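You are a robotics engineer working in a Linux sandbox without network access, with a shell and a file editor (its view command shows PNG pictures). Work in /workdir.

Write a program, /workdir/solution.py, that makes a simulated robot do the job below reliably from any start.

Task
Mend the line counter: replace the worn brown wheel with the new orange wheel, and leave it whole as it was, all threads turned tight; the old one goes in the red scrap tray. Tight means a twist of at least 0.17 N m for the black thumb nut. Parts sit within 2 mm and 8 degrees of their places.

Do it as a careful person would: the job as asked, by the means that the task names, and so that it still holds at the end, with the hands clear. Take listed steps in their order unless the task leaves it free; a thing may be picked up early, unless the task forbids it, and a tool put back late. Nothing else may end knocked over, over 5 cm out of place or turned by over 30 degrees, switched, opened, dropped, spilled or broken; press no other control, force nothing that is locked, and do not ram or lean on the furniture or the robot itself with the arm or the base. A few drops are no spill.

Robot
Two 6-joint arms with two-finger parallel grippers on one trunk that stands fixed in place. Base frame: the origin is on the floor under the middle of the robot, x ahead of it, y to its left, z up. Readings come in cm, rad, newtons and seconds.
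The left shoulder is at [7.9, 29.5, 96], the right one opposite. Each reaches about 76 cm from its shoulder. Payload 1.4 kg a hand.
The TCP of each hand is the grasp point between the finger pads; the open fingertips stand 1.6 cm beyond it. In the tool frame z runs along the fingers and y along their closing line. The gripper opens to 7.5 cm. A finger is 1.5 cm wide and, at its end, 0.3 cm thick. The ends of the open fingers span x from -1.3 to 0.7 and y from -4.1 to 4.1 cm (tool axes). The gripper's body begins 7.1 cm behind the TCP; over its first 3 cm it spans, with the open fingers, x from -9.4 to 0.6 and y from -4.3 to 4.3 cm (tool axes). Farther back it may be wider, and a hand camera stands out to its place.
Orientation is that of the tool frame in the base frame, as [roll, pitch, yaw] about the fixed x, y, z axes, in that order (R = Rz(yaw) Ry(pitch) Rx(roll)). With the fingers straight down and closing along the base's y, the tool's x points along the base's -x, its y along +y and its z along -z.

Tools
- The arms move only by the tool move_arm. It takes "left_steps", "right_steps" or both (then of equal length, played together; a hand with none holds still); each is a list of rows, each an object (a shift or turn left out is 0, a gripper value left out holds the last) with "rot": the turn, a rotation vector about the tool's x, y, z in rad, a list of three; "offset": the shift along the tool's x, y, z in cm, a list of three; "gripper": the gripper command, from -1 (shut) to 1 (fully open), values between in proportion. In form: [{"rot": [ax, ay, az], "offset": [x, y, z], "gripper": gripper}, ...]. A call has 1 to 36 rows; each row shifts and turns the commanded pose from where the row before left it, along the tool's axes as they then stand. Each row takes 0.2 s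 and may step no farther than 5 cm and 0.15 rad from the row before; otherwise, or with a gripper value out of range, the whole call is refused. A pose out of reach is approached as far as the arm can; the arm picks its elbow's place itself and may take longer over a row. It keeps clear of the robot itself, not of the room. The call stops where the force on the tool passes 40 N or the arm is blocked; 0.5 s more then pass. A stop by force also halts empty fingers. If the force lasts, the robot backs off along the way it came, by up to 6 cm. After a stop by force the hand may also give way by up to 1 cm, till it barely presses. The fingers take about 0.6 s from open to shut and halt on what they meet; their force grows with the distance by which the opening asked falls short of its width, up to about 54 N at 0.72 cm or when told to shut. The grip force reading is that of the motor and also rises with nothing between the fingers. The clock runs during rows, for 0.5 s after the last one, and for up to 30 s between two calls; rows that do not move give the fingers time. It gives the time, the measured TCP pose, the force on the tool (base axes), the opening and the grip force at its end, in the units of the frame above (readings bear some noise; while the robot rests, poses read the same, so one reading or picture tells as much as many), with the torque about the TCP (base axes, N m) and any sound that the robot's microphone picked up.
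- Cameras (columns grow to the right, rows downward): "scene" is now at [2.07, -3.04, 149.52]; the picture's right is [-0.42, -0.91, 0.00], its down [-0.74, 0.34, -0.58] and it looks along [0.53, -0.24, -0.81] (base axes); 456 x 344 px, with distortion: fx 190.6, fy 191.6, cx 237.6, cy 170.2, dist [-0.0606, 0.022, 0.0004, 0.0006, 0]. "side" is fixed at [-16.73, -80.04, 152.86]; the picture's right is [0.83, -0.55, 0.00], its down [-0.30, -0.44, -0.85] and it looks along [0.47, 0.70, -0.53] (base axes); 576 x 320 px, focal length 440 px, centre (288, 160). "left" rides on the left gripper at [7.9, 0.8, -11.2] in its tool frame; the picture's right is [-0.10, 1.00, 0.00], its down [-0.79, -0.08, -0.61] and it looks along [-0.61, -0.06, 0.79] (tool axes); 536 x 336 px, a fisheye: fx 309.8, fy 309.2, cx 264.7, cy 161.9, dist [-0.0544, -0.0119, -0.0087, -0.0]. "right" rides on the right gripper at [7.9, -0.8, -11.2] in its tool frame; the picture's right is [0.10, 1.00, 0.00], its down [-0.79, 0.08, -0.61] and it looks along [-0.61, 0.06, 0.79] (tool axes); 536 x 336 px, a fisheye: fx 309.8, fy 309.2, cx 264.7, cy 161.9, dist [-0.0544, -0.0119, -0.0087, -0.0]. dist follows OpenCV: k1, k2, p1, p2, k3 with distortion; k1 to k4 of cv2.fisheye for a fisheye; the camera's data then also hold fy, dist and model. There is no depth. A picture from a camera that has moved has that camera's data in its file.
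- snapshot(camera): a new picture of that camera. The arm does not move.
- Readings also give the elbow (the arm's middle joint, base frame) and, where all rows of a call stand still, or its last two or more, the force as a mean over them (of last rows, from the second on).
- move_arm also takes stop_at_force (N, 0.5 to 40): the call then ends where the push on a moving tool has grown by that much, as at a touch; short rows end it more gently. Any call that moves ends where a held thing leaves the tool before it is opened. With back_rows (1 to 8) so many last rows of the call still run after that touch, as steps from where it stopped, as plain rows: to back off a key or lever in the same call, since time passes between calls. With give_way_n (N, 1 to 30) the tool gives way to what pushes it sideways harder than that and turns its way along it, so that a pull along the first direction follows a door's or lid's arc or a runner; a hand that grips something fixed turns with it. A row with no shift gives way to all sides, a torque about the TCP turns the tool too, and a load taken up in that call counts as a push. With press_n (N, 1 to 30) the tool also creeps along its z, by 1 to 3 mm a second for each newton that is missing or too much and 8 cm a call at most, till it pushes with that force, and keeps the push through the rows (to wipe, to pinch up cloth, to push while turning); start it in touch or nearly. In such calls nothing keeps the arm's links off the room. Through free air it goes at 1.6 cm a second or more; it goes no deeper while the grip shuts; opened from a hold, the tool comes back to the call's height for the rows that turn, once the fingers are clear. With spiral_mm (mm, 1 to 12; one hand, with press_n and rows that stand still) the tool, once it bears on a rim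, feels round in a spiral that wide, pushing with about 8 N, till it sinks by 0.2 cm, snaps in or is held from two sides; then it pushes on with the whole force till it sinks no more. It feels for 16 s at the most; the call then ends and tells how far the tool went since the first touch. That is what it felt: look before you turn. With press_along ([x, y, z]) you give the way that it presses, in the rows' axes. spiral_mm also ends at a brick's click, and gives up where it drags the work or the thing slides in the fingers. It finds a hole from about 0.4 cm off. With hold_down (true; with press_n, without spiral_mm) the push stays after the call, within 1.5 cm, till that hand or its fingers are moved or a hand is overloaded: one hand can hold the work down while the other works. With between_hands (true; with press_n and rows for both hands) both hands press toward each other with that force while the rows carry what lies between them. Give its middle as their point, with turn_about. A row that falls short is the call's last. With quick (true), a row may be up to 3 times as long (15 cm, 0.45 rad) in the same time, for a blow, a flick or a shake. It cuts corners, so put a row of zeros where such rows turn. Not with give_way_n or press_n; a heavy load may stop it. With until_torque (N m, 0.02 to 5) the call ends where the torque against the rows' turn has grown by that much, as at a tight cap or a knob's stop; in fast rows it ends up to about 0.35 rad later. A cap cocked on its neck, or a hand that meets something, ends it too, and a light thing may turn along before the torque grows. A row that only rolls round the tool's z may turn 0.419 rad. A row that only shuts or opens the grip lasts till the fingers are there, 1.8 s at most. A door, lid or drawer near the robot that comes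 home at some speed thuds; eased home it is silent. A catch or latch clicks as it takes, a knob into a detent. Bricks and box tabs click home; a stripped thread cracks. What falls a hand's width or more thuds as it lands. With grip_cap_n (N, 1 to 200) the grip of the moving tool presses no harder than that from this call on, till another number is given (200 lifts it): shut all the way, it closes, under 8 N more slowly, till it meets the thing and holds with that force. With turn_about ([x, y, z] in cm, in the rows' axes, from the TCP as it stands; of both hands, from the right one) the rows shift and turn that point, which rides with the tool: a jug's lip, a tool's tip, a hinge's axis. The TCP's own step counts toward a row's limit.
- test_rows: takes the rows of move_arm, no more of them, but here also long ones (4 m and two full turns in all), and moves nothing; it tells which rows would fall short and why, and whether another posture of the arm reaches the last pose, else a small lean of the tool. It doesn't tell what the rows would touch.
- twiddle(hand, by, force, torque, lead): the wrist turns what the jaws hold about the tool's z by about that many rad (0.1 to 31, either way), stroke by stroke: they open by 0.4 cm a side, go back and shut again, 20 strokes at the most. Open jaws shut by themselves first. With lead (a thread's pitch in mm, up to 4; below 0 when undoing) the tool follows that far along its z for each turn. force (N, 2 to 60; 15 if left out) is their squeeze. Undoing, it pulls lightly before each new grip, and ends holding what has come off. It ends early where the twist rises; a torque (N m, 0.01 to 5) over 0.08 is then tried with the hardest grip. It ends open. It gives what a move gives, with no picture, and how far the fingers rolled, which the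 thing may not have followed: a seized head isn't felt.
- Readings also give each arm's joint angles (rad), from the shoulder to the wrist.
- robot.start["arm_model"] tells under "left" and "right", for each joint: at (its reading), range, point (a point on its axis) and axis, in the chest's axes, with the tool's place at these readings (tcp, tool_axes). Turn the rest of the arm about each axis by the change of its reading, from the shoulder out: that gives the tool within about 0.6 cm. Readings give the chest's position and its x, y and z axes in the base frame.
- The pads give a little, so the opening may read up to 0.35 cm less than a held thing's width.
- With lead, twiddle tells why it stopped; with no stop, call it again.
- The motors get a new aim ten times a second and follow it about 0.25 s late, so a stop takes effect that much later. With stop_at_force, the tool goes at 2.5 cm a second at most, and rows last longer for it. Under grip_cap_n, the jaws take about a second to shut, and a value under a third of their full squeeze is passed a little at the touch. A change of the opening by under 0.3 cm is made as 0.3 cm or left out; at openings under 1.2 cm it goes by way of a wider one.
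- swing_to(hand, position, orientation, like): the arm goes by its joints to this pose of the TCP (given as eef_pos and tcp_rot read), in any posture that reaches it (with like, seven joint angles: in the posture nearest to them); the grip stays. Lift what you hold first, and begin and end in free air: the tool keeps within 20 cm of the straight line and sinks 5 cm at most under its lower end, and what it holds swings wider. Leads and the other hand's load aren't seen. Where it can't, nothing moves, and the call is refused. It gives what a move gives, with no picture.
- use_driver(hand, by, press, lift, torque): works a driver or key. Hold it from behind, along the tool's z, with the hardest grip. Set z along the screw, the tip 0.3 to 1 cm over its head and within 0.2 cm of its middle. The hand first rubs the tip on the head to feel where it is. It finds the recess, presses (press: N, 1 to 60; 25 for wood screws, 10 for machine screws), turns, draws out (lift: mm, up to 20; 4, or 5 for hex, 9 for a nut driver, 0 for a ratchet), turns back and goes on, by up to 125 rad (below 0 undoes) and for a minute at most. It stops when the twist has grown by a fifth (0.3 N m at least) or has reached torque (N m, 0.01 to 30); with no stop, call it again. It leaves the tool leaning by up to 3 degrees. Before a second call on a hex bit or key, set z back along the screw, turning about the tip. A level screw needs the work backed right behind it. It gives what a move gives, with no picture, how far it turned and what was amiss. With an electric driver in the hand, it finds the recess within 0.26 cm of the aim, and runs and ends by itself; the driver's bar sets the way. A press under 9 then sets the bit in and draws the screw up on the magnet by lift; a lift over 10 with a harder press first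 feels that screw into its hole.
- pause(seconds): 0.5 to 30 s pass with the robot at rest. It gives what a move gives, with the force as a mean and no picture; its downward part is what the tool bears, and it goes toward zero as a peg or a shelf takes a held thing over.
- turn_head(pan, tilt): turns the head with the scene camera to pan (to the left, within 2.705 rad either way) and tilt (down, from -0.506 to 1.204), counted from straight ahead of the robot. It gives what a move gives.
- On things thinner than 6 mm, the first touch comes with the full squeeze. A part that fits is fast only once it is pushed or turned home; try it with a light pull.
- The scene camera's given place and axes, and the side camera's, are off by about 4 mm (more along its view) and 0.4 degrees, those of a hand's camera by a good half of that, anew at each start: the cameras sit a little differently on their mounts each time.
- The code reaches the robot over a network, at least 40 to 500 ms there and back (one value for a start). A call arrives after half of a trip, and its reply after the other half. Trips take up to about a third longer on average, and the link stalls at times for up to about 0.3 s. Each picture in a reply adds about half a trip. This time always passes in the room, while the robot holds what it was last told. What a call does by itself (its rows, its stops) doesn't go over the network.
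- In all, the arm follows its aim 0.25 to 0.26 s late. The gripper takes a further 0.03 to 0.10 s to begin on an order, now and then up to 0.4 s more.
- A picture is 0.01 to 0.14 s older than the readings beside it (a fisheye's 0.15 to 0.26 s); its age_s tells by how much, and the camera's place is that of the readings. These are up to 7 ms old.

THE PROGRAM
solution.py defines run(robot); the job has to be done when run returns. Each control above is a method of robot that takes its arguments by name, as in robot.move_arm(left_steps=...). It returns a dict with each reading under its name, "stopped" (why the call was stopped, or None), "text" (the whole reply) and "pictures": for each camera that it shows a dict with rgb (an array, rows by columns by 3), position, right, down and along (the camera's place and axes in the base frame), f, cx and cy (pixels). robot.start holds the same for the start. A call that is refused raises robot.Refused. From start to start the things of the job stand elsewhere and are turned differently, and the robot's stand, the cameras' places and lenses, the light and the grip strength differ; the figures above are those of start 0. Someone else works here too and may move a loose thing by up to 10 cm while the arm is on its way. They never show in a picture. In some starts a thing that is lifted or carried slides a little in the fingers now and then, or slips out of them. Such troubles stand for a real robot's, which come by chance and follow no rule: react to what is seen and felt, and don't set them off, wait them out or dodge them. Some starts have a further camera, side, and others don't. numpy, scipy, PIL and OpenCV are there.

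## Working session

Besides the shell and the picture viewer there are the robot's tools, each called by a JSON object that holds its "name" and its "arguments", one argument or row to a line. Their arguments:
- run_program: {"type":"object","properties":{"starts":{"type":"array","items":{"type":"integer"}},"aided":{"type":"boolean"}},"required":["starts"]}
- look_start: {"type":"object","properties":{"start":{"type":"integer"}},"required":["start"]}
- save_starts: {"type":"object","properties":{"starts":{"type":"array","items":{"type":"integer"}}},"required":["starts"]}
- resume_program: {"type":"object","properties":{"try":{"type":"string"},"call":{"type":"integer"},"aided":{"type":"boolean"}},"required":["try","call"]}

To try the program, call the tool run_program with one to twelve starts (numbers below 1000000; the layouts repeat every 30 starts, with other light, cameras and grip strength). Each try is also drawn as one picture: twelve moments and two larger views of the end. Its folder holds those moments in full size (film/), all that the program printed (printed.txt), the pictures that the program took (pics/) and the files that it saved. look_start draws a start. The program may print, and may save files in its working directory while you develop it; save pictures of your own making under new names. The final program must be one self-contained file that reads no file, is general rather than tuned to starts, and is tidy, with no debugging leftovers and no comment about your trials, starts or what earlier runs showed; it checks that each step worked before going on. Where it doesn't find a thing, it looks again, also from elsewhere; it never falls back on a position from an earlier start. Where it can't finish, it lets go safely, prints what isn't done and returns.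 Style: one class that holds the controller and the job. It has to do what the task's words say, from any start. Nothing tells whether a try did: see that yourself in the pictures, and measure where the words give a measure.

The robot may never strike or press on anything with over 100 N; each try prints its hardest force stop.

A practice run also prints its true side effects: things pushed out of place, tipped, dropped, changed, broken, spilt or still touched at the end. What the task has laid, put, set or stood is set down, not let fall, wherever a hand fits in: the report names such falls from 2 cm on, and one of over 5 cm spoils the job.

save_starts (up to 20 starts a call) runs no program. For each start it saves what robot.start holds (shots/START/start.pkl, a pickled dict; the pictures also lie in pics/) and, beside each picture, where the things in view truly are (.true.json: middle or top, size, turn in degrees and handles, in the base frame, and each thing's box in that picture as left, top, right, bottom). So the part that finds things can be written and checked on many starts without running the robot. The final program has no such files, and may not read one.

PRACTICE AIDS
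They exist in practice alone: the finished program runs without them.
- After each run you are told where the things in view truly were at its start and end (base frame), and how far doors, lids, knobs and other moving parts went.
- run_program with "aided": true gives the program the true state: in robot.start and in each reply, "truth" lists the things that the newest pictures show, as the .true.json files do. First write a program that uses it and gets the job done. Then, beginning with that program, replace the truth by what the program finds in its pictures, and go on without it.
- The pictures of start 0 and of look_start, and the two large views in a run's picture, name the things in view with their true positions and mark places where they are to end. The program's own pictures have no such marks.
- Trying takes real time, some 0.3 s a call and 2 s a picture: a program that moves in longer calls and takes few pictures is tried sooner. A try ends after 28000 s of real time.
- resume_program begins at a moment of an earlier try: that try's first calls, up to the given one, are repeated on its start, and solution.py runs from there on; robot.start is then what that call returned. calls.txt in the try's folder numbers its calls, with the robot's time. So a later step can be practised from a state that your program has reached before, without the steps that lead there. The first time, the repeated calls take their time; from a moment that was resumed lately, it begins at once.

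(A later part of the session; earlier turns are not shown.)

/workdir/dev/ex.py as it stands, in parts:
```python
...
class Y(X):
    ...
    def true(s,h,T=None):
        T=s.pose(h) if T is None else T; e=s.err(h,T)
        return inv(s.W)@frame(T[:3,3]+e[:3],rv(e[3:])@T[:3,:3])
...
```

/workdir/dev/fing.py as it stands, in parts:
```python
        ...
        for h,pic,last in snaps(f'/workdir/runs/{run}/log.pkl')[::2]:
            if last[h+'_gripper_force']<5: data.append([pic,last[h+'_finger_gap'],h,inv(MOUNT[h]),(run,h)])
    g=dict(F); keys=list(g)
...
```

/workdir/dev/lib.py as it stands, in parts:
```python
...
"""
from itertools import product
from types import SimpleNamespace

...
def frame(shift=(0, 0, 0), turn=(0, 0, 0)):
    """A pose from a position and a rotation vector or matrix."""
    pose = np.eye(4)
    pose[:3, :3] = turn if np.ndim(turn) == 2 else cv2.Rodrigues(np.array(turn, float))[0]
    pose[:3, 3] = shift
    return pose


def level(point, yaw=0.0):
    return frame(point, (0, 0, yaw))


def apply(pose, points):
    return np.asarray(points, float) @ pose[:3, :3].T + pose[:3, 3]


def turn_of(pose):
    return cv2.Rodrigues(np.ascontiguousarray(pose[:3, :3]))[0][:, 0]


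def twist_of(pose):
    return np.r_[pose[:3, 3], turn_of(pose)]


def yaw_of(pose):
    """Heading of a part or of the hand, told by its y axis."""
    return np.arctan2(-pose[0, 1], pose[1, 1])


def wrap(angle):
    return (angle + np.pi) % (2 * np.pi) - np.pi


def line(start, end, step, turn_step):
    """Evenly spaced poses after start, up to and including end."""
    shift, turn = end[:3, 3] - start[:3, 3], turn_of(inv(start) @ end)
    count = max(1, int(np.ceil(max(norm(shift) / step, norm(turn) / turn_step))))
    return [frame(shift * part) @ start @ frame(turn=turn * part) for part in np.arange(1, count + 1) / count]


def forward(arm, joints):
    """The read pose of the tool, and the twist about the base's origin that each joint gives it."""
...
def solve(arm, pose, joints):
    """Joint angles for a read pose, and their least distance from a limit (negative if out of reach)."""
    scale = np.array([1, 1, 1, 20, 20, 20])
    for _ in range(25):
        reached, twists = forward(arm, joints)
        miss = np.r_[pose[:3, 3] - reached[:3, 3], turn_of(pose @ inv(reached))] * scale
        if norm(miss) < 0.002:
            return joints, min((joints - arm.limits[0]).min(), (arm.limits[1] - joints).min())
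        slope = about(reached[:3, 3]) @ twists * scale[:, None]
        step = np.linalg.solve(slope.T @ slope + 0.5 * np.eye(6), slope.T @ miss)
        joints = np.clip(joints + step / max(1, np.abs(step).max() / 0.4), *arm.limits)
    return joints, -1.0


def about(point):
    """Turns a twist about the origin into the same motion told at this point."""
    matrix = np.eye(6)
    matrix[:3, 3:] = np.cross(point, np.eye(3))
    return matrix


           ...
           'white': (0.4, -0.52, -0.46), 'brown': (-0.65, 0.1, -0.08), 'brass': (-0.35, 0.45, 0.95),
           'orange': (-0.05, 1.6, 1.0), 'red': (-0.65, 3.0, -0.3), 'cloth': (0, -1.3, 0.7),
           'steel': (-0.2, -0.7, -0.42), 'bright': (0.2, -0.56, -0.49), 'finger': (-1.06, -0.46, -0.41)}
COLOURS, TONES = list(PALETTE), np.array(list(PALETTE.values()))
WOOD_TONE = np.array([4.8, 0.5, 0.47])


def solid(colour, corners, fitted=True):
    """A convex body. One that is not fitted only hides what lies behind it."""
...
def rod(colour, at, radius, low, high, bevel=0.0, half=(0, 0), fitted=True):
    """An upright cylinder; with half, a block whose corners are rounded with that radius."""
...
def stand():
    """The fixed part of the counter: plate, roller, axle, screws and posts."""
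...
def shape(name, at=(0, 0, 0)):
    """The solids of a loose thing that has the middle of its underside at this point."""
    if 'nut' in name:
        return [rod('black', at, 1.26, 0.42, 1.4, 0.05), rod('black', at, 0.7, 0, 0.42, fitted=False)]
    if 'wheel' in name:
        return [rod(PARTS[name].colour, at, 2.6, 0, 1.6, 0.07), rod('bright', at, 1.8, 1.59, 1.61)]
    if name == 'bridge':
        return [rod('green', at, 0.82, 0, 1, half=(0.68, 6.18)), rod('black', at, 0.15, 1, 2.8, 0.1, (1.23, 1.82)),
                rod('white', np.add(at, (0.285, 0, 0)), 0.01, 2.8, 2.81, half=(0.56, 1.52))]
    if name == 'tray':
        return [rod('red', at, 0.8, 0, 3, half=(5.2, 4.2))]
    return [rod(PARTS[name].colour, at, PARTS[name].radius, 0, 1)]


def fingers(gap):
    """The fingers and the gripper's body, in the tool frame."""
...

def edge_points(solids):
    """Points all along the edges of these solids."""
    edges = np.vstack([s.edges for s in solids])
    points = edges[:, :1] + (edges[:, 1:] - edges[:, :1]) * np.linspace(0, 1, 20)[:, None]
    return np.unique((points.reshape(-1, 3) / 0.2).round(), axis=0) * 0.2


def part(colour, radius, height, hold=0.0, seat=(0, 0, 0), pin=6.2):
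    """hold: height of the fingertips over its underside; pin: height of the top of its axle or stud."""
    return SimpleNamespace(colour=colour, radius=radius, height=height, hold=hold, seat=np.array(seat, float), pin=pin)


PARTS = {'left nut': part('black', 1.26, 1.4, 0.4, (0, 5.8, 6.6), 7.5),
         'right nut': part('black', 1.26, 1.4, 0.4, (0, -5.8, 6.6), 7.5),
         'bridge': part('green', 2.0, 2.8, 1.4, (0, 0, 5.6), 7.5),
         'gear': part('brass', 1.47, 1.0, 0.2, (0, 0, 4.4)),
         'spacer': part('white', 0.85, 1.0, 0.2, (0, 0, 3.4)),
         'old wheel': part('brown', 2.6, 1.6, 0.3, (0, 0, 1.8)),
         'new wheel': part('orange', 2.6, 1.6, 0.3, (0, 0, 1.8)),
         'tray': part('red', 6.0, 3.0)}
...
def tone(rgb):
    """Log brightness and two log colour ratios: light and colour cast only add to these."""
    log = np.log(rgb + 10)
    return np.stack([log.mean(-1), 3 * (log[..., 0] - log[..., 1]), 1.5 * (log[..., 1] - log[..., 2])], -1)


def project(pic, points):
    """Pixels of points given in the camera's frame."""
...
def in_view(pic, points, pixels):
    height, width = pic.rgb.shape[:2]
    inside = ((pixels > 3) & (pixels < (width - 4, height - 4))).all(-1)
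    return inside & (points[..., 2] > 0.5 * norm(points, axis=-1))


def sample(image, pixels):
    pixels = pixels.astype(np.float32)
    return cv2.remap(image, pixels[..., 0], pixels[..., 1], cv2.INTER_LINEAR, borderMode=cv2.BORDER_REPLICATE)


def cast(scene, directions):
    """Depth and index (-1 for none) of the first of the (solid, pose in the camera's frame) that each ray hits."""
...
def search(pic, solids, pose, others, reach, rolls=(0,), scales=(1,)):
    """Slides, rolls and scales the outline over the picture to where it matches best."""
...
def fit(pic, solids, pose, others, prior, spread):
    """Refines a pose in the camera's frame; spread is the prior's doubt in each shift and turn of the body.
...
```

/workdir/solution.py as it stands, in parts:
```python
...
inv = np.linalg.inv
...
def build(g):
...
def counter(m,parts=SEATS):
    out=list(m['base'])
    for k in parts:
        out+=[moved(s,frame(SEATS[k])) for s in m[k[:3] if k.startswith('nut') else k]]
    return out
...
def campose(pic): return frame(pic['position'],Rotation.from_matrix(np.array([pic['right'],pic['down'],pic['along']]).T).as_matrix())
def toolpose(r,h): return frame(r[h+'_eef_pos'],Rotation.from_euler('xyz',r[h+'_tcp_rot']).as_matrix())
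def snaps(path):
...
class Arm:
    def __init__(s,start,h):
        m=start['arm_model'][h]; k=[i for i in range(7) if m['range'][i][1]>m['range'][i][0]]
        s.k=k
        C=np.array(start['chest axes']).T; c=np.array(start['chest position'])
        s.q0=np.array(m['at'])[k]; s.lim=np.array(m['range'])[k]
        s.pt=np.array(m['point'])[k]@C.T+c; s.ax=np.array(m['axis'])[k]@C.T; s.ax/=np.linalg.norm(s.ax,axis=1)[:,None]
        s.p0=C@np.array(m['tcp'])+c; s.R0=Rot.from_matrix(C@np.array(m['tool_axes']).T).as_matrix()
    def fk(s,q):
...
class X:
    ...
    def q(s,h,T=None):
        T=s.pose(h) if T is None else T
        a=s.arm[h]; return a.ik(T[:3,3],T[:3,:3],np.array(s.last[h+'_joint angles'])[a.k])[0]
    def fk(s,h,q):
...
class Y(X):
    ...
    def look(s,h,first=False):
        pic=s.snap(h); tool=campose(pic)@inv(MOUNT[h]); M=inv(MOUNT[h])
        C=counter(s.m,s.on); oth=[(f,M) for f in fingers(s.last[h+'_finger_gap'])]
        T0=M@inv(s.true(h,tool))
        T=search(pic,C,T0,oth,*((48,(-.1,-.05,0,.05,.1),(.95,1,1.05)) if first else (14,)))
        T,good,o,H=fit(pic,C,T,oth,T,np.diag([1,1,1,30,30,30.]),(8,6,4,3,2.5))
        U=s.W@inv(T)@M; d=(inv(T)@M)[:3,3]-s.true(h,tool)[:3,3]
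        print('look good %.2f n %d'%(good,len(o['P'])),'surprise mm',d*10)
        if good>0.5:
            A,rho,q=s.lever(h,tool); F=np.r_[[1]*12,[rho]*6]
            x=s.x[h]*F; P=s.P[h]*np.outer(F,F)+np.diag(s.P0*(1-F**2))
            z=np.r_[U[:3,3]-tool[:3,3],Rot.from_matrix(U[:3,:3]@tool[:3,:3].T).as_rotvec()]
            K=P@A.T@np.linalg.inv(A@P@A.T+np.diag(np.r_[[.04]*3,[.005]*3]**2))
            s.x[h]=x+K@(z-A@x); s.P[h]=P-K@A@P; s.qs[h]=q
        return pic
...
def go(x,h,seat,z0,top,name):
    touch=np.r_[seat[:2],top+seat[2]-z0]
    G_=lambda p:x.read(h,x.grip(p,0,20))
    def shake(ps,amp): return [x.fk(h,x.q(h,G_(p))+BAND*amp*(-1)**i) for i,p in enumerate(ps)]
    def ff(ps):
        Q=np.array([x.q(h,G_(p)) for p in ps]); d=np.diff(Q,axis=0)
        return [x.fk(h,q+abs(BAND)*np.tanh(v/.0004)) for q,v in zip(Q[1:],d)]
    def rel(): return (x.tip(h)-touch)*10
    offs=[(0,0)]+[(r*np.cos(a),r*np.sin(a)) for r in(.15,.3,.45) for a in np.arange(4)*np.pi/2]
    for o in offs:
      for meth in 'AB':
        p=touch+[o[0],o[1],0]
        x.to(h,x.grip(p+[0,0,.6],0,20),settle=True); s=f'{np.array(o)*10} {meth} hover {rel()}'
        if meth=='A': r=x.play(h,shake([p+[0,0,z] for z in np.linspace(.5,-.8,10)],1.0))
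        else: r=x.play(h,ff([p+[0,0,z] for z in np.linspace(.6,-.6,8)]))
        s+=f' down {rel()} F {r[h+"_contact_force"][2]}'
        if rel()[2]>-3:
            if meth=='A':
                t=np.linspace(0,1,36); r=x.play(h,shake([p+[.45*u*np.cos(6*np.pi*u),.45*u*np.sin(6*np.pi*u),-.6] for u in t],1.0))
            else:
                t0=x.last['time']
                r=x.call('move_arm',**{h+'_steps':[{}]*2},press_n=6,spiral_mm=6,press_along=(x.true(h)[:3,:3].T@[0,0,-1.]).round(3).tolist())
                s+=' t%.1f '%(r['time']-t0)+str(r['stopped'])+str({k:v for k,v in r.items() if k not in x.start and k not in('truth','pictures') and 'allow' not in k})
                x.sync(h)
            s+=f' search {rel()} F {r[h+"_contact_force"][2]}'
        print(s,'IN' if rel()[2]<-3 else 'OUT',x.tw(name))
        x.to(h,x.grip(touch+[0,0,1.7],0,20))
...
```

```bash
cd /workdir; python3 - <<'E'
import sys,pickle,json,glob; sys.path.insert(0,'/workdir/dev')
from lib import *
np.set_printoptions(precision=2,suppress=True,linewidth=200)
print(json.load(open(glob.glob(f'shots/0/pics/*scene.true.json')[0]))['things'][0])
acc={}
for s in range(30):
    st=pickle.load(open(f'shots/{s}/start.pkl','rb'))
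    for c in('scene','left','right'):
        t=tone(cv2.GaussianBlur(st['pictures'][c]['rgb'].astype(np.float32),(0,0),.6))-WOOD_TONE
        w=(abs(t)<(.6,.5,.3)).all(-1); t-=np.median(t[w],0)
        for th in json.load(open(glob.glob(f'shots/{s}/pics/*{c}.true.json')[0]))['things']:
            if th['name'] in('new orange wheel','red scrap tray'):
                b=[v for k,v in th.items() if isinstance(v,list) and len(v)==4]
                if not b: continue
                b=b[0]; p=t[max(int(b[1]),0):int(b[3]),max(int(b[0]),0):int(b[2])].reshape(-1,3)
                acc.setdefault((th['name'],c=='scene'),[]).append(p[p[:,1]>.7])
for k,v in acc.items():
    v=np.vstack(v); print(k,np.percentile(v,10,0),np.median(v,0),np.percentile(v,90,0))
E
```

```text
{'name': 'new orange wheel', 'centre': [40.1, 15.2, 74.8], 'size': [5.2, 5.2, 1.6], 'yaw': -14.0, 'tilt': 0, 'foot_top_z': [74.0, 75.6], 'box': [152, 215, 167, 230]}
('new orange wheel', True) [-0.45  0.74  0.13] [-0.03  0.93  0.35] [0.21 1.4  0.66]
('red scrap tray', True) [-0.88  1.28 -0.4 ] [-0.5   2.57 -0.33] [-0.24  3.31 -0.04]
('new orange wheel', False) [-0.71  0.79  0.31] [-0.08  1.1   0.61] [0.08 1.92 1.02]
('red scrap tray', False) [-1.19  1.93 -0.39] [-0.63  2.84 -0.31] [-0.33  3.98 -0.09]
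```

```bash
cd /workdir; python3 - <<'E'
s=open('dev/lib.py').read()
s=s.replace("'orange': (-0.05, 1.6, 1.0), 'red': (-0.65, 3.0, -0.3)","'orange': (-0.05, 1.3, 0.7), 'red': (-0.6, 2.4, -0.3)")
s=s.replace("""        return [rod('red', at, 0.8, 0, 3, half=(5.2, 4.2))]
""","""        walls = [((0, side * 4.85, 0), (5.5, 0)) for side in (-1, 1)] + [((side * 5.85, 0, 0), (0, 4.5)) for side in (-1, 1)]
        return [rod('red', np.add(at, middle), 0.15, 0, 3, half=half) for middle, half in walls] + [
            rod('red', at, 0.3, 0, TRAY_FLOOR, half=(5.5, 4.5))]
""")
s=s.replace("WOOD_TONE = np.array([4.8, 0.5, 0.47])\n","WOOD_TONE = np.array([4.8, 0.5, 0.47])\nPLATE_TOP, TRAY_FLOOR = 1.2, 0.4\n")
open('dev/lib.py','w').write(s)
E
cat > dev/job.py <<'E'


# ---------------------------------------------------------------- the robot and its job

MOUNTS = {'left': frame((7.94, 0.8, -11.1), (-0.497, -0.547, 1.602)),
          'right': frame((7.93, -0.8, -11.1), (-0.534, -0.483, 1.415))}
FINGERTIP = np.array([0.2, 0, 1.65])
FRICTION = np.array([5, 15, 17, 13, 9, 8]) * 1e-3  # how far a joint's aim must lead before it moves
DITHER = FRICTION * (1, 1, -1, 1, 1, 1)
# Doubt about the counter's place, the joints' zeros, and what comes and goes with the posture.
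DOUBT = np.r_[1.5, 1.5, 1.5, 0.01, 0.01, 0.08, 0.01, 0.02, 0.02, 0.03, 0.03, 0.07, [0.005] * 6]
TABLE_GUESS = (45, 0, 74)
CELL = 0.4
GRID = np.stack(np.meshgrid(np.arange(-26, 30, CELL), np.arange(-44, 44, CELL), indexing='ij'), -1)
TILTS = np.radians((20, 25, 15, 30))  # the fingers lean away from the robot, which lets them reach farther
LOWEST = 4.5  # travel stays above whatever may lie loose on the table
PITCH, TIGHT = 0.1, 0.3
PECKS = ((0, 0), (0, 0), (0.25, 0), (-0.25, 0), (0, 0.25), (0, -0.25), (0.5, 0), (-0.5, 0))
STEPS = [('left nut', 'table'), ('right nut', 'table'), ('bridge', 'table'), ('gear', 'table'), ('spacer', 'table'),
         ('old wheel', 'tray'), ('new wheel', 'seat'), ('spacer', 'seat'), ('gear', 'seat'), ('bridge', 'seat'),
         ('left nut', 'seat'), ('right nut', 'seat')]


def pinch(height, tilt):
    """The tool's pose that puts the fingertips at this height over the origin, leaning by tilt."""
    return frame((0, 0, height), (0, np.pi - tilt, 0)) @ frame(-FINGERTIP)


def raised(pose, height):
    return frame((0, 0, height)) @ pose


class Mender:
    """Controller and job. A try at a step that fails raises InterruptedError, giving up raises RuntimeError."""

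    def __init__(self, robot):
        self.robot, self.now = robot, robot.start
        self.arms = [self.describe_arm(side) for side in MOUNTS]
        self.arm = None
        self.counter = frame(TABLE_GUESS)
        self.shapes = {'stand': stand(), **{name: shape(name) for name in PARTS}}
        self.edges = {name: edge_points(solids) for name, solids in self.shapes.items()}
        self.seated = {name for name in PARTS if name not in ('new wheel', 'tray')}
        self.where = {'stand': np.eye(4), **{name: frame(PARTS[name].seat) for name in self.seated}}
        self.load = None
        self.free, self.backdrop = None, np.zeros((0, 3))
        self.spots = {}

    def describe_arm(self, side):
        model, chest = self.now['arm_model'][side], frame(self.now['chest position'], np.transpose(self.now['chest axes']))
        real = np.diff(model['range'])[:, 0] > 0
        axes = np.array(model['axis'])[real] @ chest[:3, :3].T
        tool = chest @ frame(model['tcp'], np.transpose(model['tool_axes']))
        arm = SimpleNamespace(side=side, home=np.array(model['at'])[real], limits=np.array(model['range'])[real].T,
                              points=apply(chest, np.array(model['point'])[real]), axes=axes / norm(axes, axis=1)[:, None],
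                              home_pose=frame(tool[:3, 3], turn_of(tool)), real=real, mount=MOUNTS[side], calibrated=False,
                              error=np.zeros(18), doubt=np.diag(DOUBT ** 2), bias=np.zeros(3))
        arm.last_seen = arm.home
        self.resync(arm)
        return arm

    # ------------------------------------------------------------ moving

    def reading(self, arm):
        return frame(self.now[arm.side + '_eef_pos'], Rotation.from_euler('xyz', self.now[arm.side + '_tcp_rot']).as_matrix())

    def felt(self, what):
        return self.now[f'{self.arm.side}_{what}']

    def resync(self, arm):
        """After a stop the robot takes the measured pose as its command."""
        arm.command = arm.aim = self.reading(arm)
        arm.joints, arm.lead = np.array(self.now[arm.side + '_joint angles'])[arm.real], np.zeros(6)

    def play(self, postures, rest=0, gap=None, **options):
        """Commands the arm through these joint angles and then holds still for some rows."""
        arm, rows = self.arm, []
        limits = (14, 0.44) if options.get('quick') else (4.9, 0.148)
        for joints in postures:
            goal = frame(arm.bias) @ forward(arm, np.clip(joints, arm.limits[0] + 0.03, arm.limits[1] - 0.03))[0]
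            for pose in line(arm.command, goal, *limits):
                step = inv(arm.command) @ pose
                rows.append({'offset': step[:3, 3].round(2).tolist(), 'rot': turn_of(step).round(4).tolist()})
                arm.command = arm.command @ frame(rows[-1]['offset'], rows[-1]['rot'])
        rows += [{} for _ in range(rest)]
        if gap is not None:
            rows[0]['gripper'] = 2 * gap / 7.5 - 1
        for first in range(0, len(rows), 36):
            self.now = self.robot.move_arm(**{arm.side + '_steps': rows[first:first + 36]}, **options)
            stopped = self.now['stopped'] or ''
            if stopped or any('out of reach' in key for key in self.now):
                self.resync(arm)
                break
        if self.load and not self.grips(self.load.width):
            name, self.load = self.load.name, None
            raise InterruptedError(f'the {name} left the fingers')
        if 'passed its limit' in stopped or 'blocked' in stopped:
            raise InterruptedError('the hand ran into something')

    def follow(self, poses, rest=0, **options):
        """Leads the arm through read poses, each joint ahead by what its friction takes."""
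        arm, postures = self.arm, []
        for pose in poses:
            joints = solve(arm, pose, arm.joints)[0]
            arm.lead = np.clip(arm.lead + FRICTION * (joints - arm.joints) / 0.0003, -FRICTION, FRICTION)
            arm.joints, arm.aim = joints, pose
            postures.append(joints + arm.lead)
        self.play(postures, rest, **options)

    def glide(self, *poses, step=2.5, rest=2, **options):
        """Takes the tool along straight lines through true poses."""
        path = [self.arm.aim]
        for pose in poses:
            path += line(path[-1], self.to_read(self.arm, pose), step, 0.1)
        self.follow(path[1:], rest, **options)

    def settle(self, pose):
        """Comes to rest within about a millimetre: a fading shake frees the joints, and what is left over is offset."""
        arm = self.arm
        goal = self.to_read(arm, pose)
        if norm((goal - arm.aim)[:3, 3]) > 0.8:
            self.glide(pose, step=1.5, rest=0)
        elif norm(self.miss(goal)) < 0.08:
            return
        arm.joints, arm.aim, arm.lead = solve(arm, goal, arm.joints)[0], goal, np.zeros(6)
        for _ in range(4):
            shake = np.linspace(1.8, 0.6, 8) * (1, -1, 1, -1, 1, -1, 1, -1)
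            self.play([arm.joints + DITHER * size for size in (*shake, 0)], rest=1)
            miss = self.miss(goal)
            arm.bias += 0.7 * np.clip(miss, -0.6, 0.6)
            if norm(miss * (1, 1, 0.5)) < 0.12:
                break

    def miss(self, goal):
        return apply(goal, FINGERTIP) - apply(self.reading(self.arm), FINGERTIP)

    def relax(self):
        """Takes the command back to where the arm is, so that it neither pushes nor pulls."""
        arm = self.arm
        arm.aim, arm.lead = self.reading(arm), np.zeros(6)
        arm.joints = solve(arm, arm.aim, arm.joints)[0]
        self.play([arm.joints])

    def grips(self, width):
        return self.felt('gripper_force') > 4 and abs(self.felt('finger_gap') - width) < 0.4

    def travel(self, goal, gap=None):
        """Rises as far as it takes to clear everything, crosses over and comes down."""
        start = self.true()
        ends = [(pose, self.lowest(pose)) for pose in (start, goal)]
        for height in np.arange(max(LOWEST, min(low for _, low in ends)), 25):
            up, over = (raised(pose, max(0, height - low)) for pose, low in ends)
            if all(self.clearance(pose, max(gap or 0, self.felt('finger_gap'))) > 1.4 for pose in line(up, over, 1.5, 0.15)):
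                break
        if up[2, 3] > start[2, 3] + 0.2:
            self.glide(up, step=1.0 if self.load else 2, rest=0)
        self.glide(over, goal, step=2.5 if self.load else 3.2, rest=3, gap=gap)

    def lowest(self, pose):
        return (pose @ inv(self.load.grasp))[2, 3] if self.load else apply(pose, FINGERTIP)[2]

    def clearance(self, pose, gap, without=None):
        """The least distance of the hand at this pose, and of its load, from all that stands about."""
        carried = self.load and self.load.name
        points = np.vstack([self.backdrop] + [apply(at, self.edges[name]) for name, at in self.where.items()
                                              if name not in (without, carried)])
        bodies = [(body, pose) for body in hand(round(gap, 1))]
        if carried:
            bodies += [(body, pose @ inv(self.load.grasp)) for body in self.shapes[carried]]
        least = 3.0
        for body, at in bodies:
            near = points[norm(points - apply(at, body.middle), axis=1) < body.radius + least]
            if len(near):
                least = min(least, (apply(inv(at), near) @ body.planes[:, :3].T + body.planes[:, 3]).max(1).min())
        return least

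    def margin(self, arm, *poses):
        """How far the joints stay from their limits at these true poses."""
        return min(solve(arm, self.counter @ pose, arm.home)[1] for pose in poses)

    def use(self, arm):
        """Makes this the working arm, with the other one out of the way."""
        if arm is not self.arm:
            self.retire()
            self.arm = arm
        if not arm.calibrated:
            self.calibrate()

    def retire(self):
        if self.arm:
            self.travel(self.rest_pose(self.arm))
            self.arm = None

    def rest_pose(self, arm):
        return inv(self.counter) @ frame((27, 30 if arm.side == 'left' else -30, 0)) @ pinch(96, 0.15)

    # ------------------------------------------------------------ where the hand truly is

    def sensitivity(self, arm, read):
        """How the errors of an arm shift and turn the tool at this read pose, and how many of them still hold there."""
        joints = solve(arm, read, arm.joints)[0]
        twists = np.kron(np.eye(2), self.counter[:3, :3].T) @ about(read[:3, 3]) @ forward(arm, joints)[1]
        lasting = np.r_[np.ones(12), np.full(6, np.exp(-norm(joints - arm.last_seen) / 0.6))]
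        return np.c_[about(apply(inv(self.counter), read[:3, 3])), twists, twists], lasting, joints

    def to_true(self, arm, read):
        effect, lasting, _ = self.sensitivity(arm, read)
        error, pose = effect @ (arm.error * lasting), inv(self.counter) @ read
        return frame(pose[:3, 3] + error[:3], (frame(turn=error[3:]) @ pose)[:3, :3])

    def to_read(self, arm, pose):
        read = self.counter @ pose
        for _ in range(3):
            read = read @ inv(self.to_true(arm, read)) @ pose
        return read

    def true(self):
        return self.to_true(self.arm, self.reading(self.arm))

    def picture(self, camera):
        pic = SimpleNamespace(**self.robot.snapshot(camera=camera)['pictures'][camera])
        pic.soft = cv2.GaussianBlur(pic.rgb.astype(np.float32), (0, 0), 0.6)
        pic.tone = tone(pic.soft)
        pic.place = frame(pic.position, Rotation.from_matrix(np.transpose([pic.right, pic.down, pic.along])).as_matrix())
        return pic

    def look(self):
        """A picture of the working hand's camera. What it shows of the counter corrects the arm's errors."""
        arm, pic = self.arm, self.picture(self.arm.side)
        pic.read, pic.tool = pic.place @ inv(MOUNTS[arm.side]), inv(arm.mount)
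        self.orient(pic)
        solids = self.shapes['stand'] + [body for name in self.seated for body in shape(name, PARTS[name].seat)]
        others = self.scene(pic, without={'stand', *self.seated})
        for wide in (False, True) if arm.error.any() else (True,):
            pose = search(pic, solids, pic.pose, others, 60, np.linspace(-0.15, 0.15, 7), (0.94, 1, 1.06)) if wide else pic.pose
            pic.counter = found = fit(pic, solids, pose, others, pose, (1, 1, 1, 0.05, 0.05, 0.05))
            if found.share < 0.15 or found.good > 0.7 and found.count > 80 and self.correct(pic, found):
                break
        self.orient(pic)
        return pic

    def orient(self, pic):
        tool = self.to_true(self.arm, pic.read)
        pic.pose = pic.tool @ inv(tool)
        if self.load:
            self.where[self.load.name] = tool @ inv(self.load.grasp)

    def correct(self, pic, found):
        """Kalman update of the arm's errors, unless the fit lies too far from what they can explain."""
        arm, tool = self.arm, inv(found.pose) @ pic.tool
        effect, lasting, joints = self.sensitivity(arm, pic.read)
        expected, lever = self.to_true(arm, pic.read), about(tool[:3, 3])
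        surprise = np.r_[(tool - expected)[:3, 3], turn_of(tool @ inv(expected))]
        noise = 3 * lever @ inv(found.information + 1e-3 * np.eye(6)) @ lever.T + np.diag(np.repeat((0.02, 0.002), 3) ** 2)
        doubt = arm.doubt * np.outer(lasting, lasting) + np.diag(DOUBT ** 2 * (1 - lasting ** 2))
        weight = inv(effect @ doubt @ effect.T + noise)
        if surprise @ weight @ surprise > 60 and not (found.good > 0.85 and found.count > 200):
            return False
        gain = doubt @ effect.T @ weight
        arm.error, arm.doubt, arm.last_seen = arm.error * lasting + gain @ surprise, doubt - gain @ effect @ doubt, joints
        return True

    def calibrate(self):
        """Finds how the camera sits on the hand, by the open fingers, and then the counter in its picture."""
        arm = self.arm
        for back, yaw in (7, 0), (9, 0.3), (9, -0.3), (5, 0):
            self.travel(level((0, 0, 0), yaw) @ frame((-back, 0, 0)) @ pinch(14, 0.4), gap=7.5)
            pic, solids, nominal = self.picture(arm.side), fingers(self.felt('finger_gap')), inv(MOUNTS[arm.side])
            found = fit(pic, solids, search(pic, solids, nominal, [], 16), [], nominal, (0.4, 0.4, 0.4, 0.005, 0.005, 0.005))
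            if found.good > 0.5:
                arm.mount = inv(found.pose)
                self.look()
                arm.calibrated = arm.error.any()
                if arm.calibrated:
                    return
        raise RuntimeError(f'the {arm.side} camera does not make out the counter')

    # ------------------------------------------------------------ where things lie

    def scene(self, pic, without=()):
        """The known solids with their poses in this hand camera's frame."""
        return [(body, pic.tool) for body in fingers(self.felt('finger_gap'))] + [
            (body, pic.pose @ at) for name, at in self.where.items() if name not in without for body in self.shapes[name]]

    def top_view(self, pic, height, known=()):
        """The colour seen at each cell of a level grid; -1 where it is out of view or a known solid accounts for it."""
        points = apply(pic.pose, np.dstack([GRID, np.full(GRID.shape[:2], height)]))
        pixels = project(pic, points)
        seen, tones = in_view(pic, points, pixels), sample(pic.tone, pixels) - WOOD_TONE
        wood = seen & (np.abs(tones) < (0.6, 0.4, 0.25)).all(-1)
        if wood.sum() > 300:
            tones -= np.median(tones[wood], axis=0)
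        colours = norm((tones[:, :, None] - TONES[:COLOURS.index('steel')]) * (1, 1, 1.4), axis=-1).argmin(-1)
        if known:
            which = cast(known, points[seen] / norm(points[seen], axis=1)[:, None])[1]
            hit = np.array([body.colour for body, _ in known] + [-1])[which]
            seen[seen] = (hit != colours[seen]) & (hit < COLOURS.index('steel'))
        return np.where(seen, colours, -1)

    @staticmethod
    def blobs(view, colours, smallest, largest):
        """Middle and direction of the long side of each patch of these colours, the largest first."""
        mask = np.isin(view, [COLOURS.index(colour) for colour in colours]).astype(np.uint8)
        count, labels = cv2.connectedComponents(cv2.morphologyEx(mask, cv2.MORPH_OPEN, np.ones((2, 2))), connectivity=4)
        patches = sorted((GRID[labels == index] for index in range(1, count)), key=len, reverse=True)
        for cells in patches:
            if smallest < len(cells) * CELL ** 2 < largest:
                middle, size, angle = cv2.minAreaRect(cells.astype(np.float32))
                yield np.array(middle), np.radians(angle) + (np.pi / 2 if size[1] > size[0] else 0)

    def survey(self):
        """Finds the counter, the tray, the new wheel and the free part of the table with the head camera."""
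        for arm in self.arms:
            self.arm = arm
            self.glide(self.rest_pose(arm), rest=0)
        self.arm = None
        for pan in 0, 0.5, -0.5:
            self.now = self.robot.turn_head(pan=pan, tilt=1.0)
            pic = self.picture('scene')
            if self.map_table(pic):
                return
        raise RuntimeError('the counter is not in sight')

    def map_table(self, pic):
        pic.pose = inv(pic.place) @ self.counter
        view = self.top_view(pic, PLATE_TOP)
        green, wood = view == COLOURS.index('green'), view == COLOURS.index('wood')
        plates = np.where(cv2.morphologyEx(green.astype(np.uint8), cv2.MORPH_CLOSE, np.ones((15, 15))) & ~wood, COLOURS.index('green'), -1)
        for middle, direction in self.blobs(plates, ['green'], 80, 260):
            if wood[norm(GRID - middle, axis=-1) < 13].mean() > 0.3:
                break
        else:
            return False
        self.counter = self.counter @ level((*middle, 0), wrap(2 * direction - np.pi) / 2) @ frame((-0.75, 0, 0))
        pic.pose = inv(pic.place) @ self.counter
        view = self.top_view(pic, 0)
        self.free = view == COLOURS.index('wood')
        white = cv2.morphologyEx((view == COLOURS.index('white')).astype(np.uint8), cv2.MORPH_CLOSE, np.ones((9, 9)))
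        depth = cv2.distanceTransform((~self.free).astype(np.uint8), cv2.DIST_L2, 3) * CELL
        leaflet = (white > 0) & (GRID[..., 0] > 7)
        self.backdrop = np.c_[GRID[leaflet], np.minimum(1.4 * depth[leaflet], 27)][::3]
        for name, area in ('tray', (40, 250)), ('new wheel', (5, 45)):
            for middle, direction in self.blobs(self.top_view(pic, PARTS[name].height / 2), [PARTS[name].colour], *area):
                if norm(middle) < 36 and self.free[norm(GRID - middle, axis=-1) < PARTS[name].radius + 4].mean() > 0.15:
                    self.where[name] = level((*middle, 0), direction)
                    break
        return True

    def ground(self, point, name):
        """Height of the surface on which a thing would lie at this point."""
        if abs(point[0] - 0.75) < 4.8 and abs(point[1]) < 7.5:
            return PLATE_TOP
        if name != 'tray' and 'tray' in self.where and (np.abs(apply(inv(self.where['tray']), (*point[:2], 0))[:2]) < (6, 5)).all():
            return TRAY_FLOOR
        return 0.0

    def sight(self, pic, name, guess, spread, reach=0):
        """Fits a thing near a guessed pose; the result has its pose in the counter's frame."""
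        solids, others, prior = self.shapes[name], self.scene(pic, without={name}), pic.pose @ guess
        rolls = (-0.12, -0.06, 0, 0.06, 0.12) if name in ('bridge', 'tray') else (0,)
        found = fit(pic, solids, search(pic, solids, prior, others, reach, rolls) if reach else prior, others, prior, spread)
        found.pose = inv(pic.pose) @ found.pose
        return found

    def spot(self, pic, name):
        """Looks for a loose thing in this picture: where it last was, and wherever its colour shows."""
        def guesses():
            if name in self.where:
                last = self.where[name]
                yield level((*last[:2, 3], self.ground(last[:, 3], name)), yaw_of(last))
            known, size = self.scene(pic, without={name}), np.pi * spec.radius ** 2
            colours = {'bridge': ['green', 'black'], 'old wheel': ['white']}.get(name, [spec.colour])
            for floor in 0, PLATE_TOP:
                for middle, direction in self.blobs(self.top_view(pic, floor + spec.height / 2, known), colours, 0.2 * size, 8 * size):
                    ground = self.ground(middle, name)
                    if abs(ground - floor) < 0.5:
                        for turn in (np.pi / 2, -np.pi / 2) if name == 'bridge' else (0,):
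                            yield level((*middle, ground), direction + turn)

        spec, best = PARTS[name], None
        for index, guess in enumerate(guesses()):
            found = self.sight(pic, name, guess, (2, 2, 0.12, 0.01, 0.01, 0.3), reach=24)
            found.rating = found.good * min(1, found.share / 0.6) - max(0, abs(found.pose[2, 3] - guess[2, 3]) - 0.25)
            if found.count > 20 and (best is None or found.rating > best.rating):
                best = found
            if best and best.rating > 0.8 and (index == 0 or name != 'bridge') or index > 14:
                break
        if best is None or best.rating < 0.55:
            return False
        self.where[name] = level(best.pose[:3, 3], yaw_of(best.pose))
        return True

    def view(self, point, height, turn=0.0):
        """Looks at a point on the table from above with whichever hand gets there; None if none does."""
        arms = [self.arm] if self.load else sorted(self.arms, key=lambda arm: arm is not self.arm)
        for arm, tilt, yaw in product(arms, TILTS, turn + np.array([0, 0.4, -0.4])):
            pose = level((*point[:2], 0), yaw) @ frame((4 - 0.75 * height, 0, 0)) @ pinch(height, tilt)
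            if self.margin(arm, pose) > 0.15 and self.clearance(pose, 7.5) > 2:
                self.use(arm)
                self.travel(pose, gap=None if self.load else 7.5)
                return self.look()

    def seek(self, name):
        """Searches the table for a thing, from its last place outward and then from other sides."""
        last = self.where[name][:2, 3] if name in self.where else np.zeros(2)
        points = sorted(product((-16, -6, 7), (-26, -13, 0, 13, 24)), key=lambda point: norm(point - last))
        for turn in 0, 0.8, -0.8:
            for point in [last] + points[:5 if turn else None]:
                pic = self.view(point, 13, turn)
                if pic and self.spot(pic, name):
                    return
        raise RuntimeError(f'the {name} is not to be found')

    def on_seat(self, pic, name):
        seat = frame(PARTS[name].seat)
        found = self.sight(pic, name, seat, (0.1, 0.1, 0.2, 0.02, 0.02, 0.02))
        return found.good > 0.4 and norm((found.pose - seat)[:3, 3]) < 0.2

    def parking(self, name):
        """Level poses on the free table for a part, the best first."""
        def footprint(name, pose):
            local = apply(inv(pose), np.dstack([GRID, 0 * GRID[..., 0]]))[..., :2]
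            half = {'stand': (5.6, 7.5), 'tray': (6, 5), 'bridge': (0, 5.5)}.get(name, (0, 0))
            return norm(np.maximum(np.abs(local) - half, 0), axis=-1) < (0.1 if name in ('stand', 'tray') else PARTS[name].radius)

        free = self.free.copy()
        for other, pose in (*self.where.items(), *self.spots.items()):
            if other != name:
                free &= ~footprint(other, pose)
        room = cv2.distanceTransform(free.astype(np.uint8), cv2.DIST_L2, 5) * CELL
        if name == 'bridge':
            room = cv2.erode(room, np.ones((1, round(11 / CELL))))
        room -= PARTS[name].radius
        score = np.minimum(room, 3) - 0.1 * norm((GRID - (-8, 0)) * (1, 0.8), axis=-1) - 0.15 * np.maximum(GRID[..., 0] + 3, 0)
        order = np.argsort(-score[room > 1])
        return (frame((*point, 0)) for point in GRID[room > 1][order[::4]])

    # ------------------------------------------------------------ taking and putting

    def reserve(self, name):
        for spot in self.parking(name):
            if max(self.margin(arm, spot @ pinch(0, TILTS[0]), spot @ pinch(9, TILTS[0])) for arm in self.arms) > 0.25:
                self.spots[name] = spot
                return
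        raise RuntimeError(f'there is no room on the table for the {name}')

    def target(self, name, goal):
        if goal == 'table' and name not in self.spots:
            self.reserve(name)
        if goal == 'tray':
            return frame((*self.where['tray'][:2, 3], TRAY_FLOOR))
        return self.spots[name] if goal == 'table' else frame(PARTS[name].seat)

    def best_yaw(self, arm, name, point, grasp, yaws, gap):
        """The cost and the yaw of the best of these ways for the hand to stand at a part."""
        options = []
        for yaw in yaws:
            pose = level(point, yaw) @ grasp
            margin = self.margin(arm, pose, raised(pose, max(2, 10 - point[2])))
            cost = abs(yaw) + 10 * max(0, 0.35 - margin) + 50 * (margin < 0.12)
            if cost < 50:
                room = self.clearance(pose @ frame((0, 0, -1.2)), gap, without=name)
                cost += 3 * max(0, 1.2 - room) + 20 * (room < 0.2)
            options.append((cost, yaw))
        return min(options)

    def span(self, arm, name, grasp):
        """The widest turn that the hand can make about a nut's stud."""
        yaws = np.linspace(-1.75, 1.75, 21)
        poses = (level(PARTS[name].seat, yaw) @ grasp for yaw in yaws)
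        within = [min(solve(arm, self.to_read(arm, raised(pose, up)), arm.home)[1] for up in (0, 3)) > 0.14 for pose in poses]
        runs = [run for run in np.split(yaws, np.nonzero(np.diff(within))[0] + 1) if within[list(yaws).index(run[0])]]
        run = max(runs, key=len, default=[0])
        return run[0], run[-1]

    def plan(self, name, goal):
        """Chooses the hand, its lean and its yaw at both ends for moving a part."""
        spec, start, end, plans = PARTS[name], self.where[name], self.target(name, goal), []
        yaws = np.radians((0, 20, -20, 40, -40, 60, -60, 80, -80))
        for arm, tilt, turn in product(self.arms, TILTS, np.arange(4) * np.pi / 2 if name == 'bridge' else (0,)):
            width = 2 * spec.radius if name != 'bridge' else 2.8 if turn % np.pi else 4.0
            plan = SimpleNamespace(arm=arm, grasp=pinch(spec.hold, tilt), width=width - 0.05, gap=width + 1.5, turn=turn)
            first, last = ([wrap(yaw_of(pose) + turn)] if name == 'bridge' else yaws for pose in (start, end))
            cost, plan.yaw = self.best_yaw(arm, name, start[:3, 3], plan.grasp, first, plan.gap)
            if cost > 50:
                continue
            more, plan.end_yaw = self.best_yaw(arm, name, end[:3, 3], plan.grasp, last, plan.gap)
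            if 'nut' in name and (name in self.seated or goal == 'seat') and more < 50:
                plan.span = self.span(arm, name, plan.grasp)
                more += 1.5 * (3.5 - np.ptp(plan.span)) + 50 * (np.ptp(plan.span) < 1)
            plan.cost = cost + more + 3 * abs(tilt - TILTS[0]) + 0.5 * (arm is not self.arm)
            plans.append(plan)
        return min((plan for plan in plans if plan.cost < 50), key=lambda plan: plan.cost, default=None)

    def approach(self, name, goal):
        """Brings the open hand over a part, following it if it has moved, and gives the plan for moving it."""
        for _ in range(4):
            if name not in self.where:
                self.seek(name)
            plan, expected = self.plan(name, goal), self.where[name]
            if not plan:
                raise RuntimeError(f'the {name} is out of reach')
            self.use(plan.arm)
            point = expected[:3, 3]
            self.travel(level((*point[:2], max(point[2] + 3.5, LOWEST)), plan.yaw) @ plan.grasp, plan.gap)
            pic = self.look()
            if name in self.seated:
                return plan
            if not self.spot(pic, name):
                self.seek(name)
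            elif norm((self.where[name] - expected)[:3, 3]) < 1.5:
                if name == 'bridge':
                    plan.yaw = wrap(yaw_of(self.where[name]) + plan.turn)
                return plan
        raise InterruptedError(f'the {name} does not stay where it was seen')

    def pick(self, name, plan):
        """Takes a part, and measures how it then sits in the fingers."""
        point = self.where[name][:3, 3]
        pose = level(point, plan.yaw) @ plan.grasp
        self.settle(raised(pose, 0.9))
        self.glide(pose, step=0.3)
        self.play([], rest=3, gap=0, grip_cap_n=200)
        if not self.grips(plan.width):
            raise InterruptedError(f'the fingers missed the {name}')
        tool = self.true()
        if name not in self.seated:
            point = point - tool[:3, 1] * ((point - tool[:3, 3]) @ tool[:3, 1])
        self.seated.discard(name)
        self.spots.pop(name, None) if name not in self.seated and point[2] < 1 else None
        self.take(name, plan, inv(level(point, yaw_of(tool) - plan.turn)) @ tool)
        pic = self.look()
        guess = level((*self.where[name][:2, 3], point[2]), yaw_of(self.where[name]))
        self.measure_load(pic, guess, (0.3, 0.3, 0.08, 0.008, 0.008, 0.03))

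    def take(self, name, plan, grasp):
        self.load = SimpleNamespace(name=name, width=self.felt('finger_gap'), grasp=grasp, gap=plan.gap)

    def measure_load(self, pic, guess, spread, reach=0):
        found = self.sight(pic, self.load.name, guess, spread, reach)
        if found.good > 0.55 and found.count > 20:
            self.load.grasp = inv(found.pose) @ inv(pic.pose) @ pic.tool
            self.where[self.load.name] = found.pose
        return found

    def load_height(self):
        return self.lowest(self.true())

    def release(self, height):
        """Lets go of the part, which rests at this height, and lifts the hand off it."""
        name, gap, pose = self.load.name, self.load.gap, self.true() @ inv(self.load.grasp)
        self.where[name] = level((*pose[:2, 3], height), yaw_of(pose))
        self.relax()
        self.load = None
        self.play([], rest=3, gap=gap)
        self.glide(raised(self.true(), 4), step=1.5, rest=3)

    def set_down(self, goal, yaw):
        """Lays the part in hand on the table or in the tray, after a look at the place."""
        name = self.load.name
        for _ in range(5):
            point = self.target(name, goal)[:3, 3]
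            self.travel(level(point + (0, 0, LOWEST + 1.5 * (goal == 'tray')), yaw) @ self.load.grasp)
            pic = self.look()
            if goal == 'tray':
                if not self.spot(pic, 'tray'):
                    self.seek('tray')
                elif norm(self.where['tray'][:2, 3] - point[:2]) < 2:
                    point = self.target(name, goal)[:3, 3]
                    break
            else:
                view = self.top_view(pic, 0.5, self.scene(pic))
                taken = (view > 0) & (view != COLOURS.index('brown'))
                near = norm(np.maximum(np.abs(GRID - point[:2]) - (0, 5.5 * (name == 'bridge')), 0), axis=-1) < PARTS[name].radius + 0.8
                if taken[near].mean() < 0.12:
                    break
                self.free &= ~(taken & (norm(GRID - point[:2], axis=-1) < 10))
                del self.spots[name]
        else:
            raise InterruptedError(f'found no clear place for the {name}')
        pose = level(point, yaw) @ self.load.grasp
        self.glide(raised(pose, 1.2), step=1.5, rest=0)
        self.glide(raised(pose, -0.5), step=0.3)
        if self.load_height() > point[2] + 0.6:
            raise InterruptedError(f'the {name} came down on something')
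        self.release(point[2])

    def thread_on(self, yaw):
        """Lowers the part in hand over its axle or studs. Where it lands beside them it lifts, looks and tries again."""
        spec, drift = PARTS[self.load.name], np.zeros(2)

        def over(offset, height):
            return level((*(spec.seat[:2] + offset), height), yaw) @ self.load.grasp

        self.travel(over(drift, spec.pin + 1.8))
        for peck in PECKS:
            offset = peck - drift
            self.settle(over(offset, spec.pin + 0.6))
            self.check_load(self.look())
            self.settle(over(offset, spec.pin + 0.6))
            self.glide(over(offset, spec.pin - 0.6), step=0.17)
            if self.load_height() < spec.pin - 0.17:
                return
            drift = (drift + (self.true() @ inv(self.load.grasp))[:2, 3] - spec.seat[:2] - offset) / 2
            pic = self.look()
            landed = self.where[self.load.name]
            self.measure_load(pic, raised(landed, spec.pin - 0.03 - landed[2, 3]), (0.3, 0.3, 0.05, 0.02, 0.02, 0.03), reach=8)
        raise InterruptedError(f'the {self.load.name} does not go on')

    def check_load(self, pic):
        """Measures the part anew if it has slid in the fingers."""
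        name = self.load.name
        expected = self.where[name]
        found = self.sight(pic, name, expected, (0.3, 0.05, 0.3, 0.01, 0.05, 0.01), reach=16)
        shift = norm(np.subtract(*project(pic, apply(pic.pose, [found.pose[:3, 3], expected[:3, 3]]))))
        if found.good > 0.6 and found.count > 20 and shift > 2.5:
            self.load.grasp = inv(found.pose) @ inv(pic.pose) @ pic.tool

    def seat(self, yaw):
        """Puts the part in hand on its axle or studs and takes it all the way down."""
        name, seat = self.load.name, PARTS[self.load.name].seat
        self.thread_on(yaw)
        for push in 0.3, 0.7, 1.1:
            self.glide(level(seat - (0, 0, push), yaw) @ self.load.grasp, step=0.35)
            if self.load_height() < seat[2] + 0.2:
                break
        else:
            raise InterruptedError(f'the {name} sticks above its place')
        self.release(seat[2])
        self.where[name] = frame(seat)
        self.seated.add(name)

    # ------------------------------------------------------------ the nuts

    def stroke(self, point, grasp, first, last, rise=0.0, **options):
        """Turns the hand about a stud; it rises, or presses down, more and more as it goes."""
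        parts = np.linspace(0, 1, int(abs(last - first) / 0.33) + 2)[1:]
        poses = (level(point + (0, 0, rise * part ** 2), first + (last - first) * part) @ grasp for part in parts)
        self.follow([self.to_read(self.arm, pose) for pose in poses], quick=True, **options)

    def unscrew(self, name, plan):
        """Turns a nut off stroke by stroke, pulling lightly, and ends holding it."""
        point, (low, high) = PARTS[name].seat.copy(), plan.span
        for yaw in high, low:
            self.glide(level(point + (0, 0, 3), yaw) @ plan.grasp, rest=3, gap=plan.gap)
            self.look()
        self.settle(level(point + (0, 0, 0.9), low) @ plan.grasp)
        self.glide(level(point, low) @ plan.grasp, step=0.3)
        self.seated.discard(name)
        for _ in range(int(10 * 2 * np.pi / (high - low))):
            self.play([], rest=2, gap=0, grip_cap_n=200)
            if not self.grips(plan.width):
                raise InterruptedError(f'the fingers missed the {name}')
            self.take(name, plan, inv(level(point, low)) @ self.true())
            before = self.load_height()
            self.stroke(point, self.load.grasp, low, high, rise=0.8)
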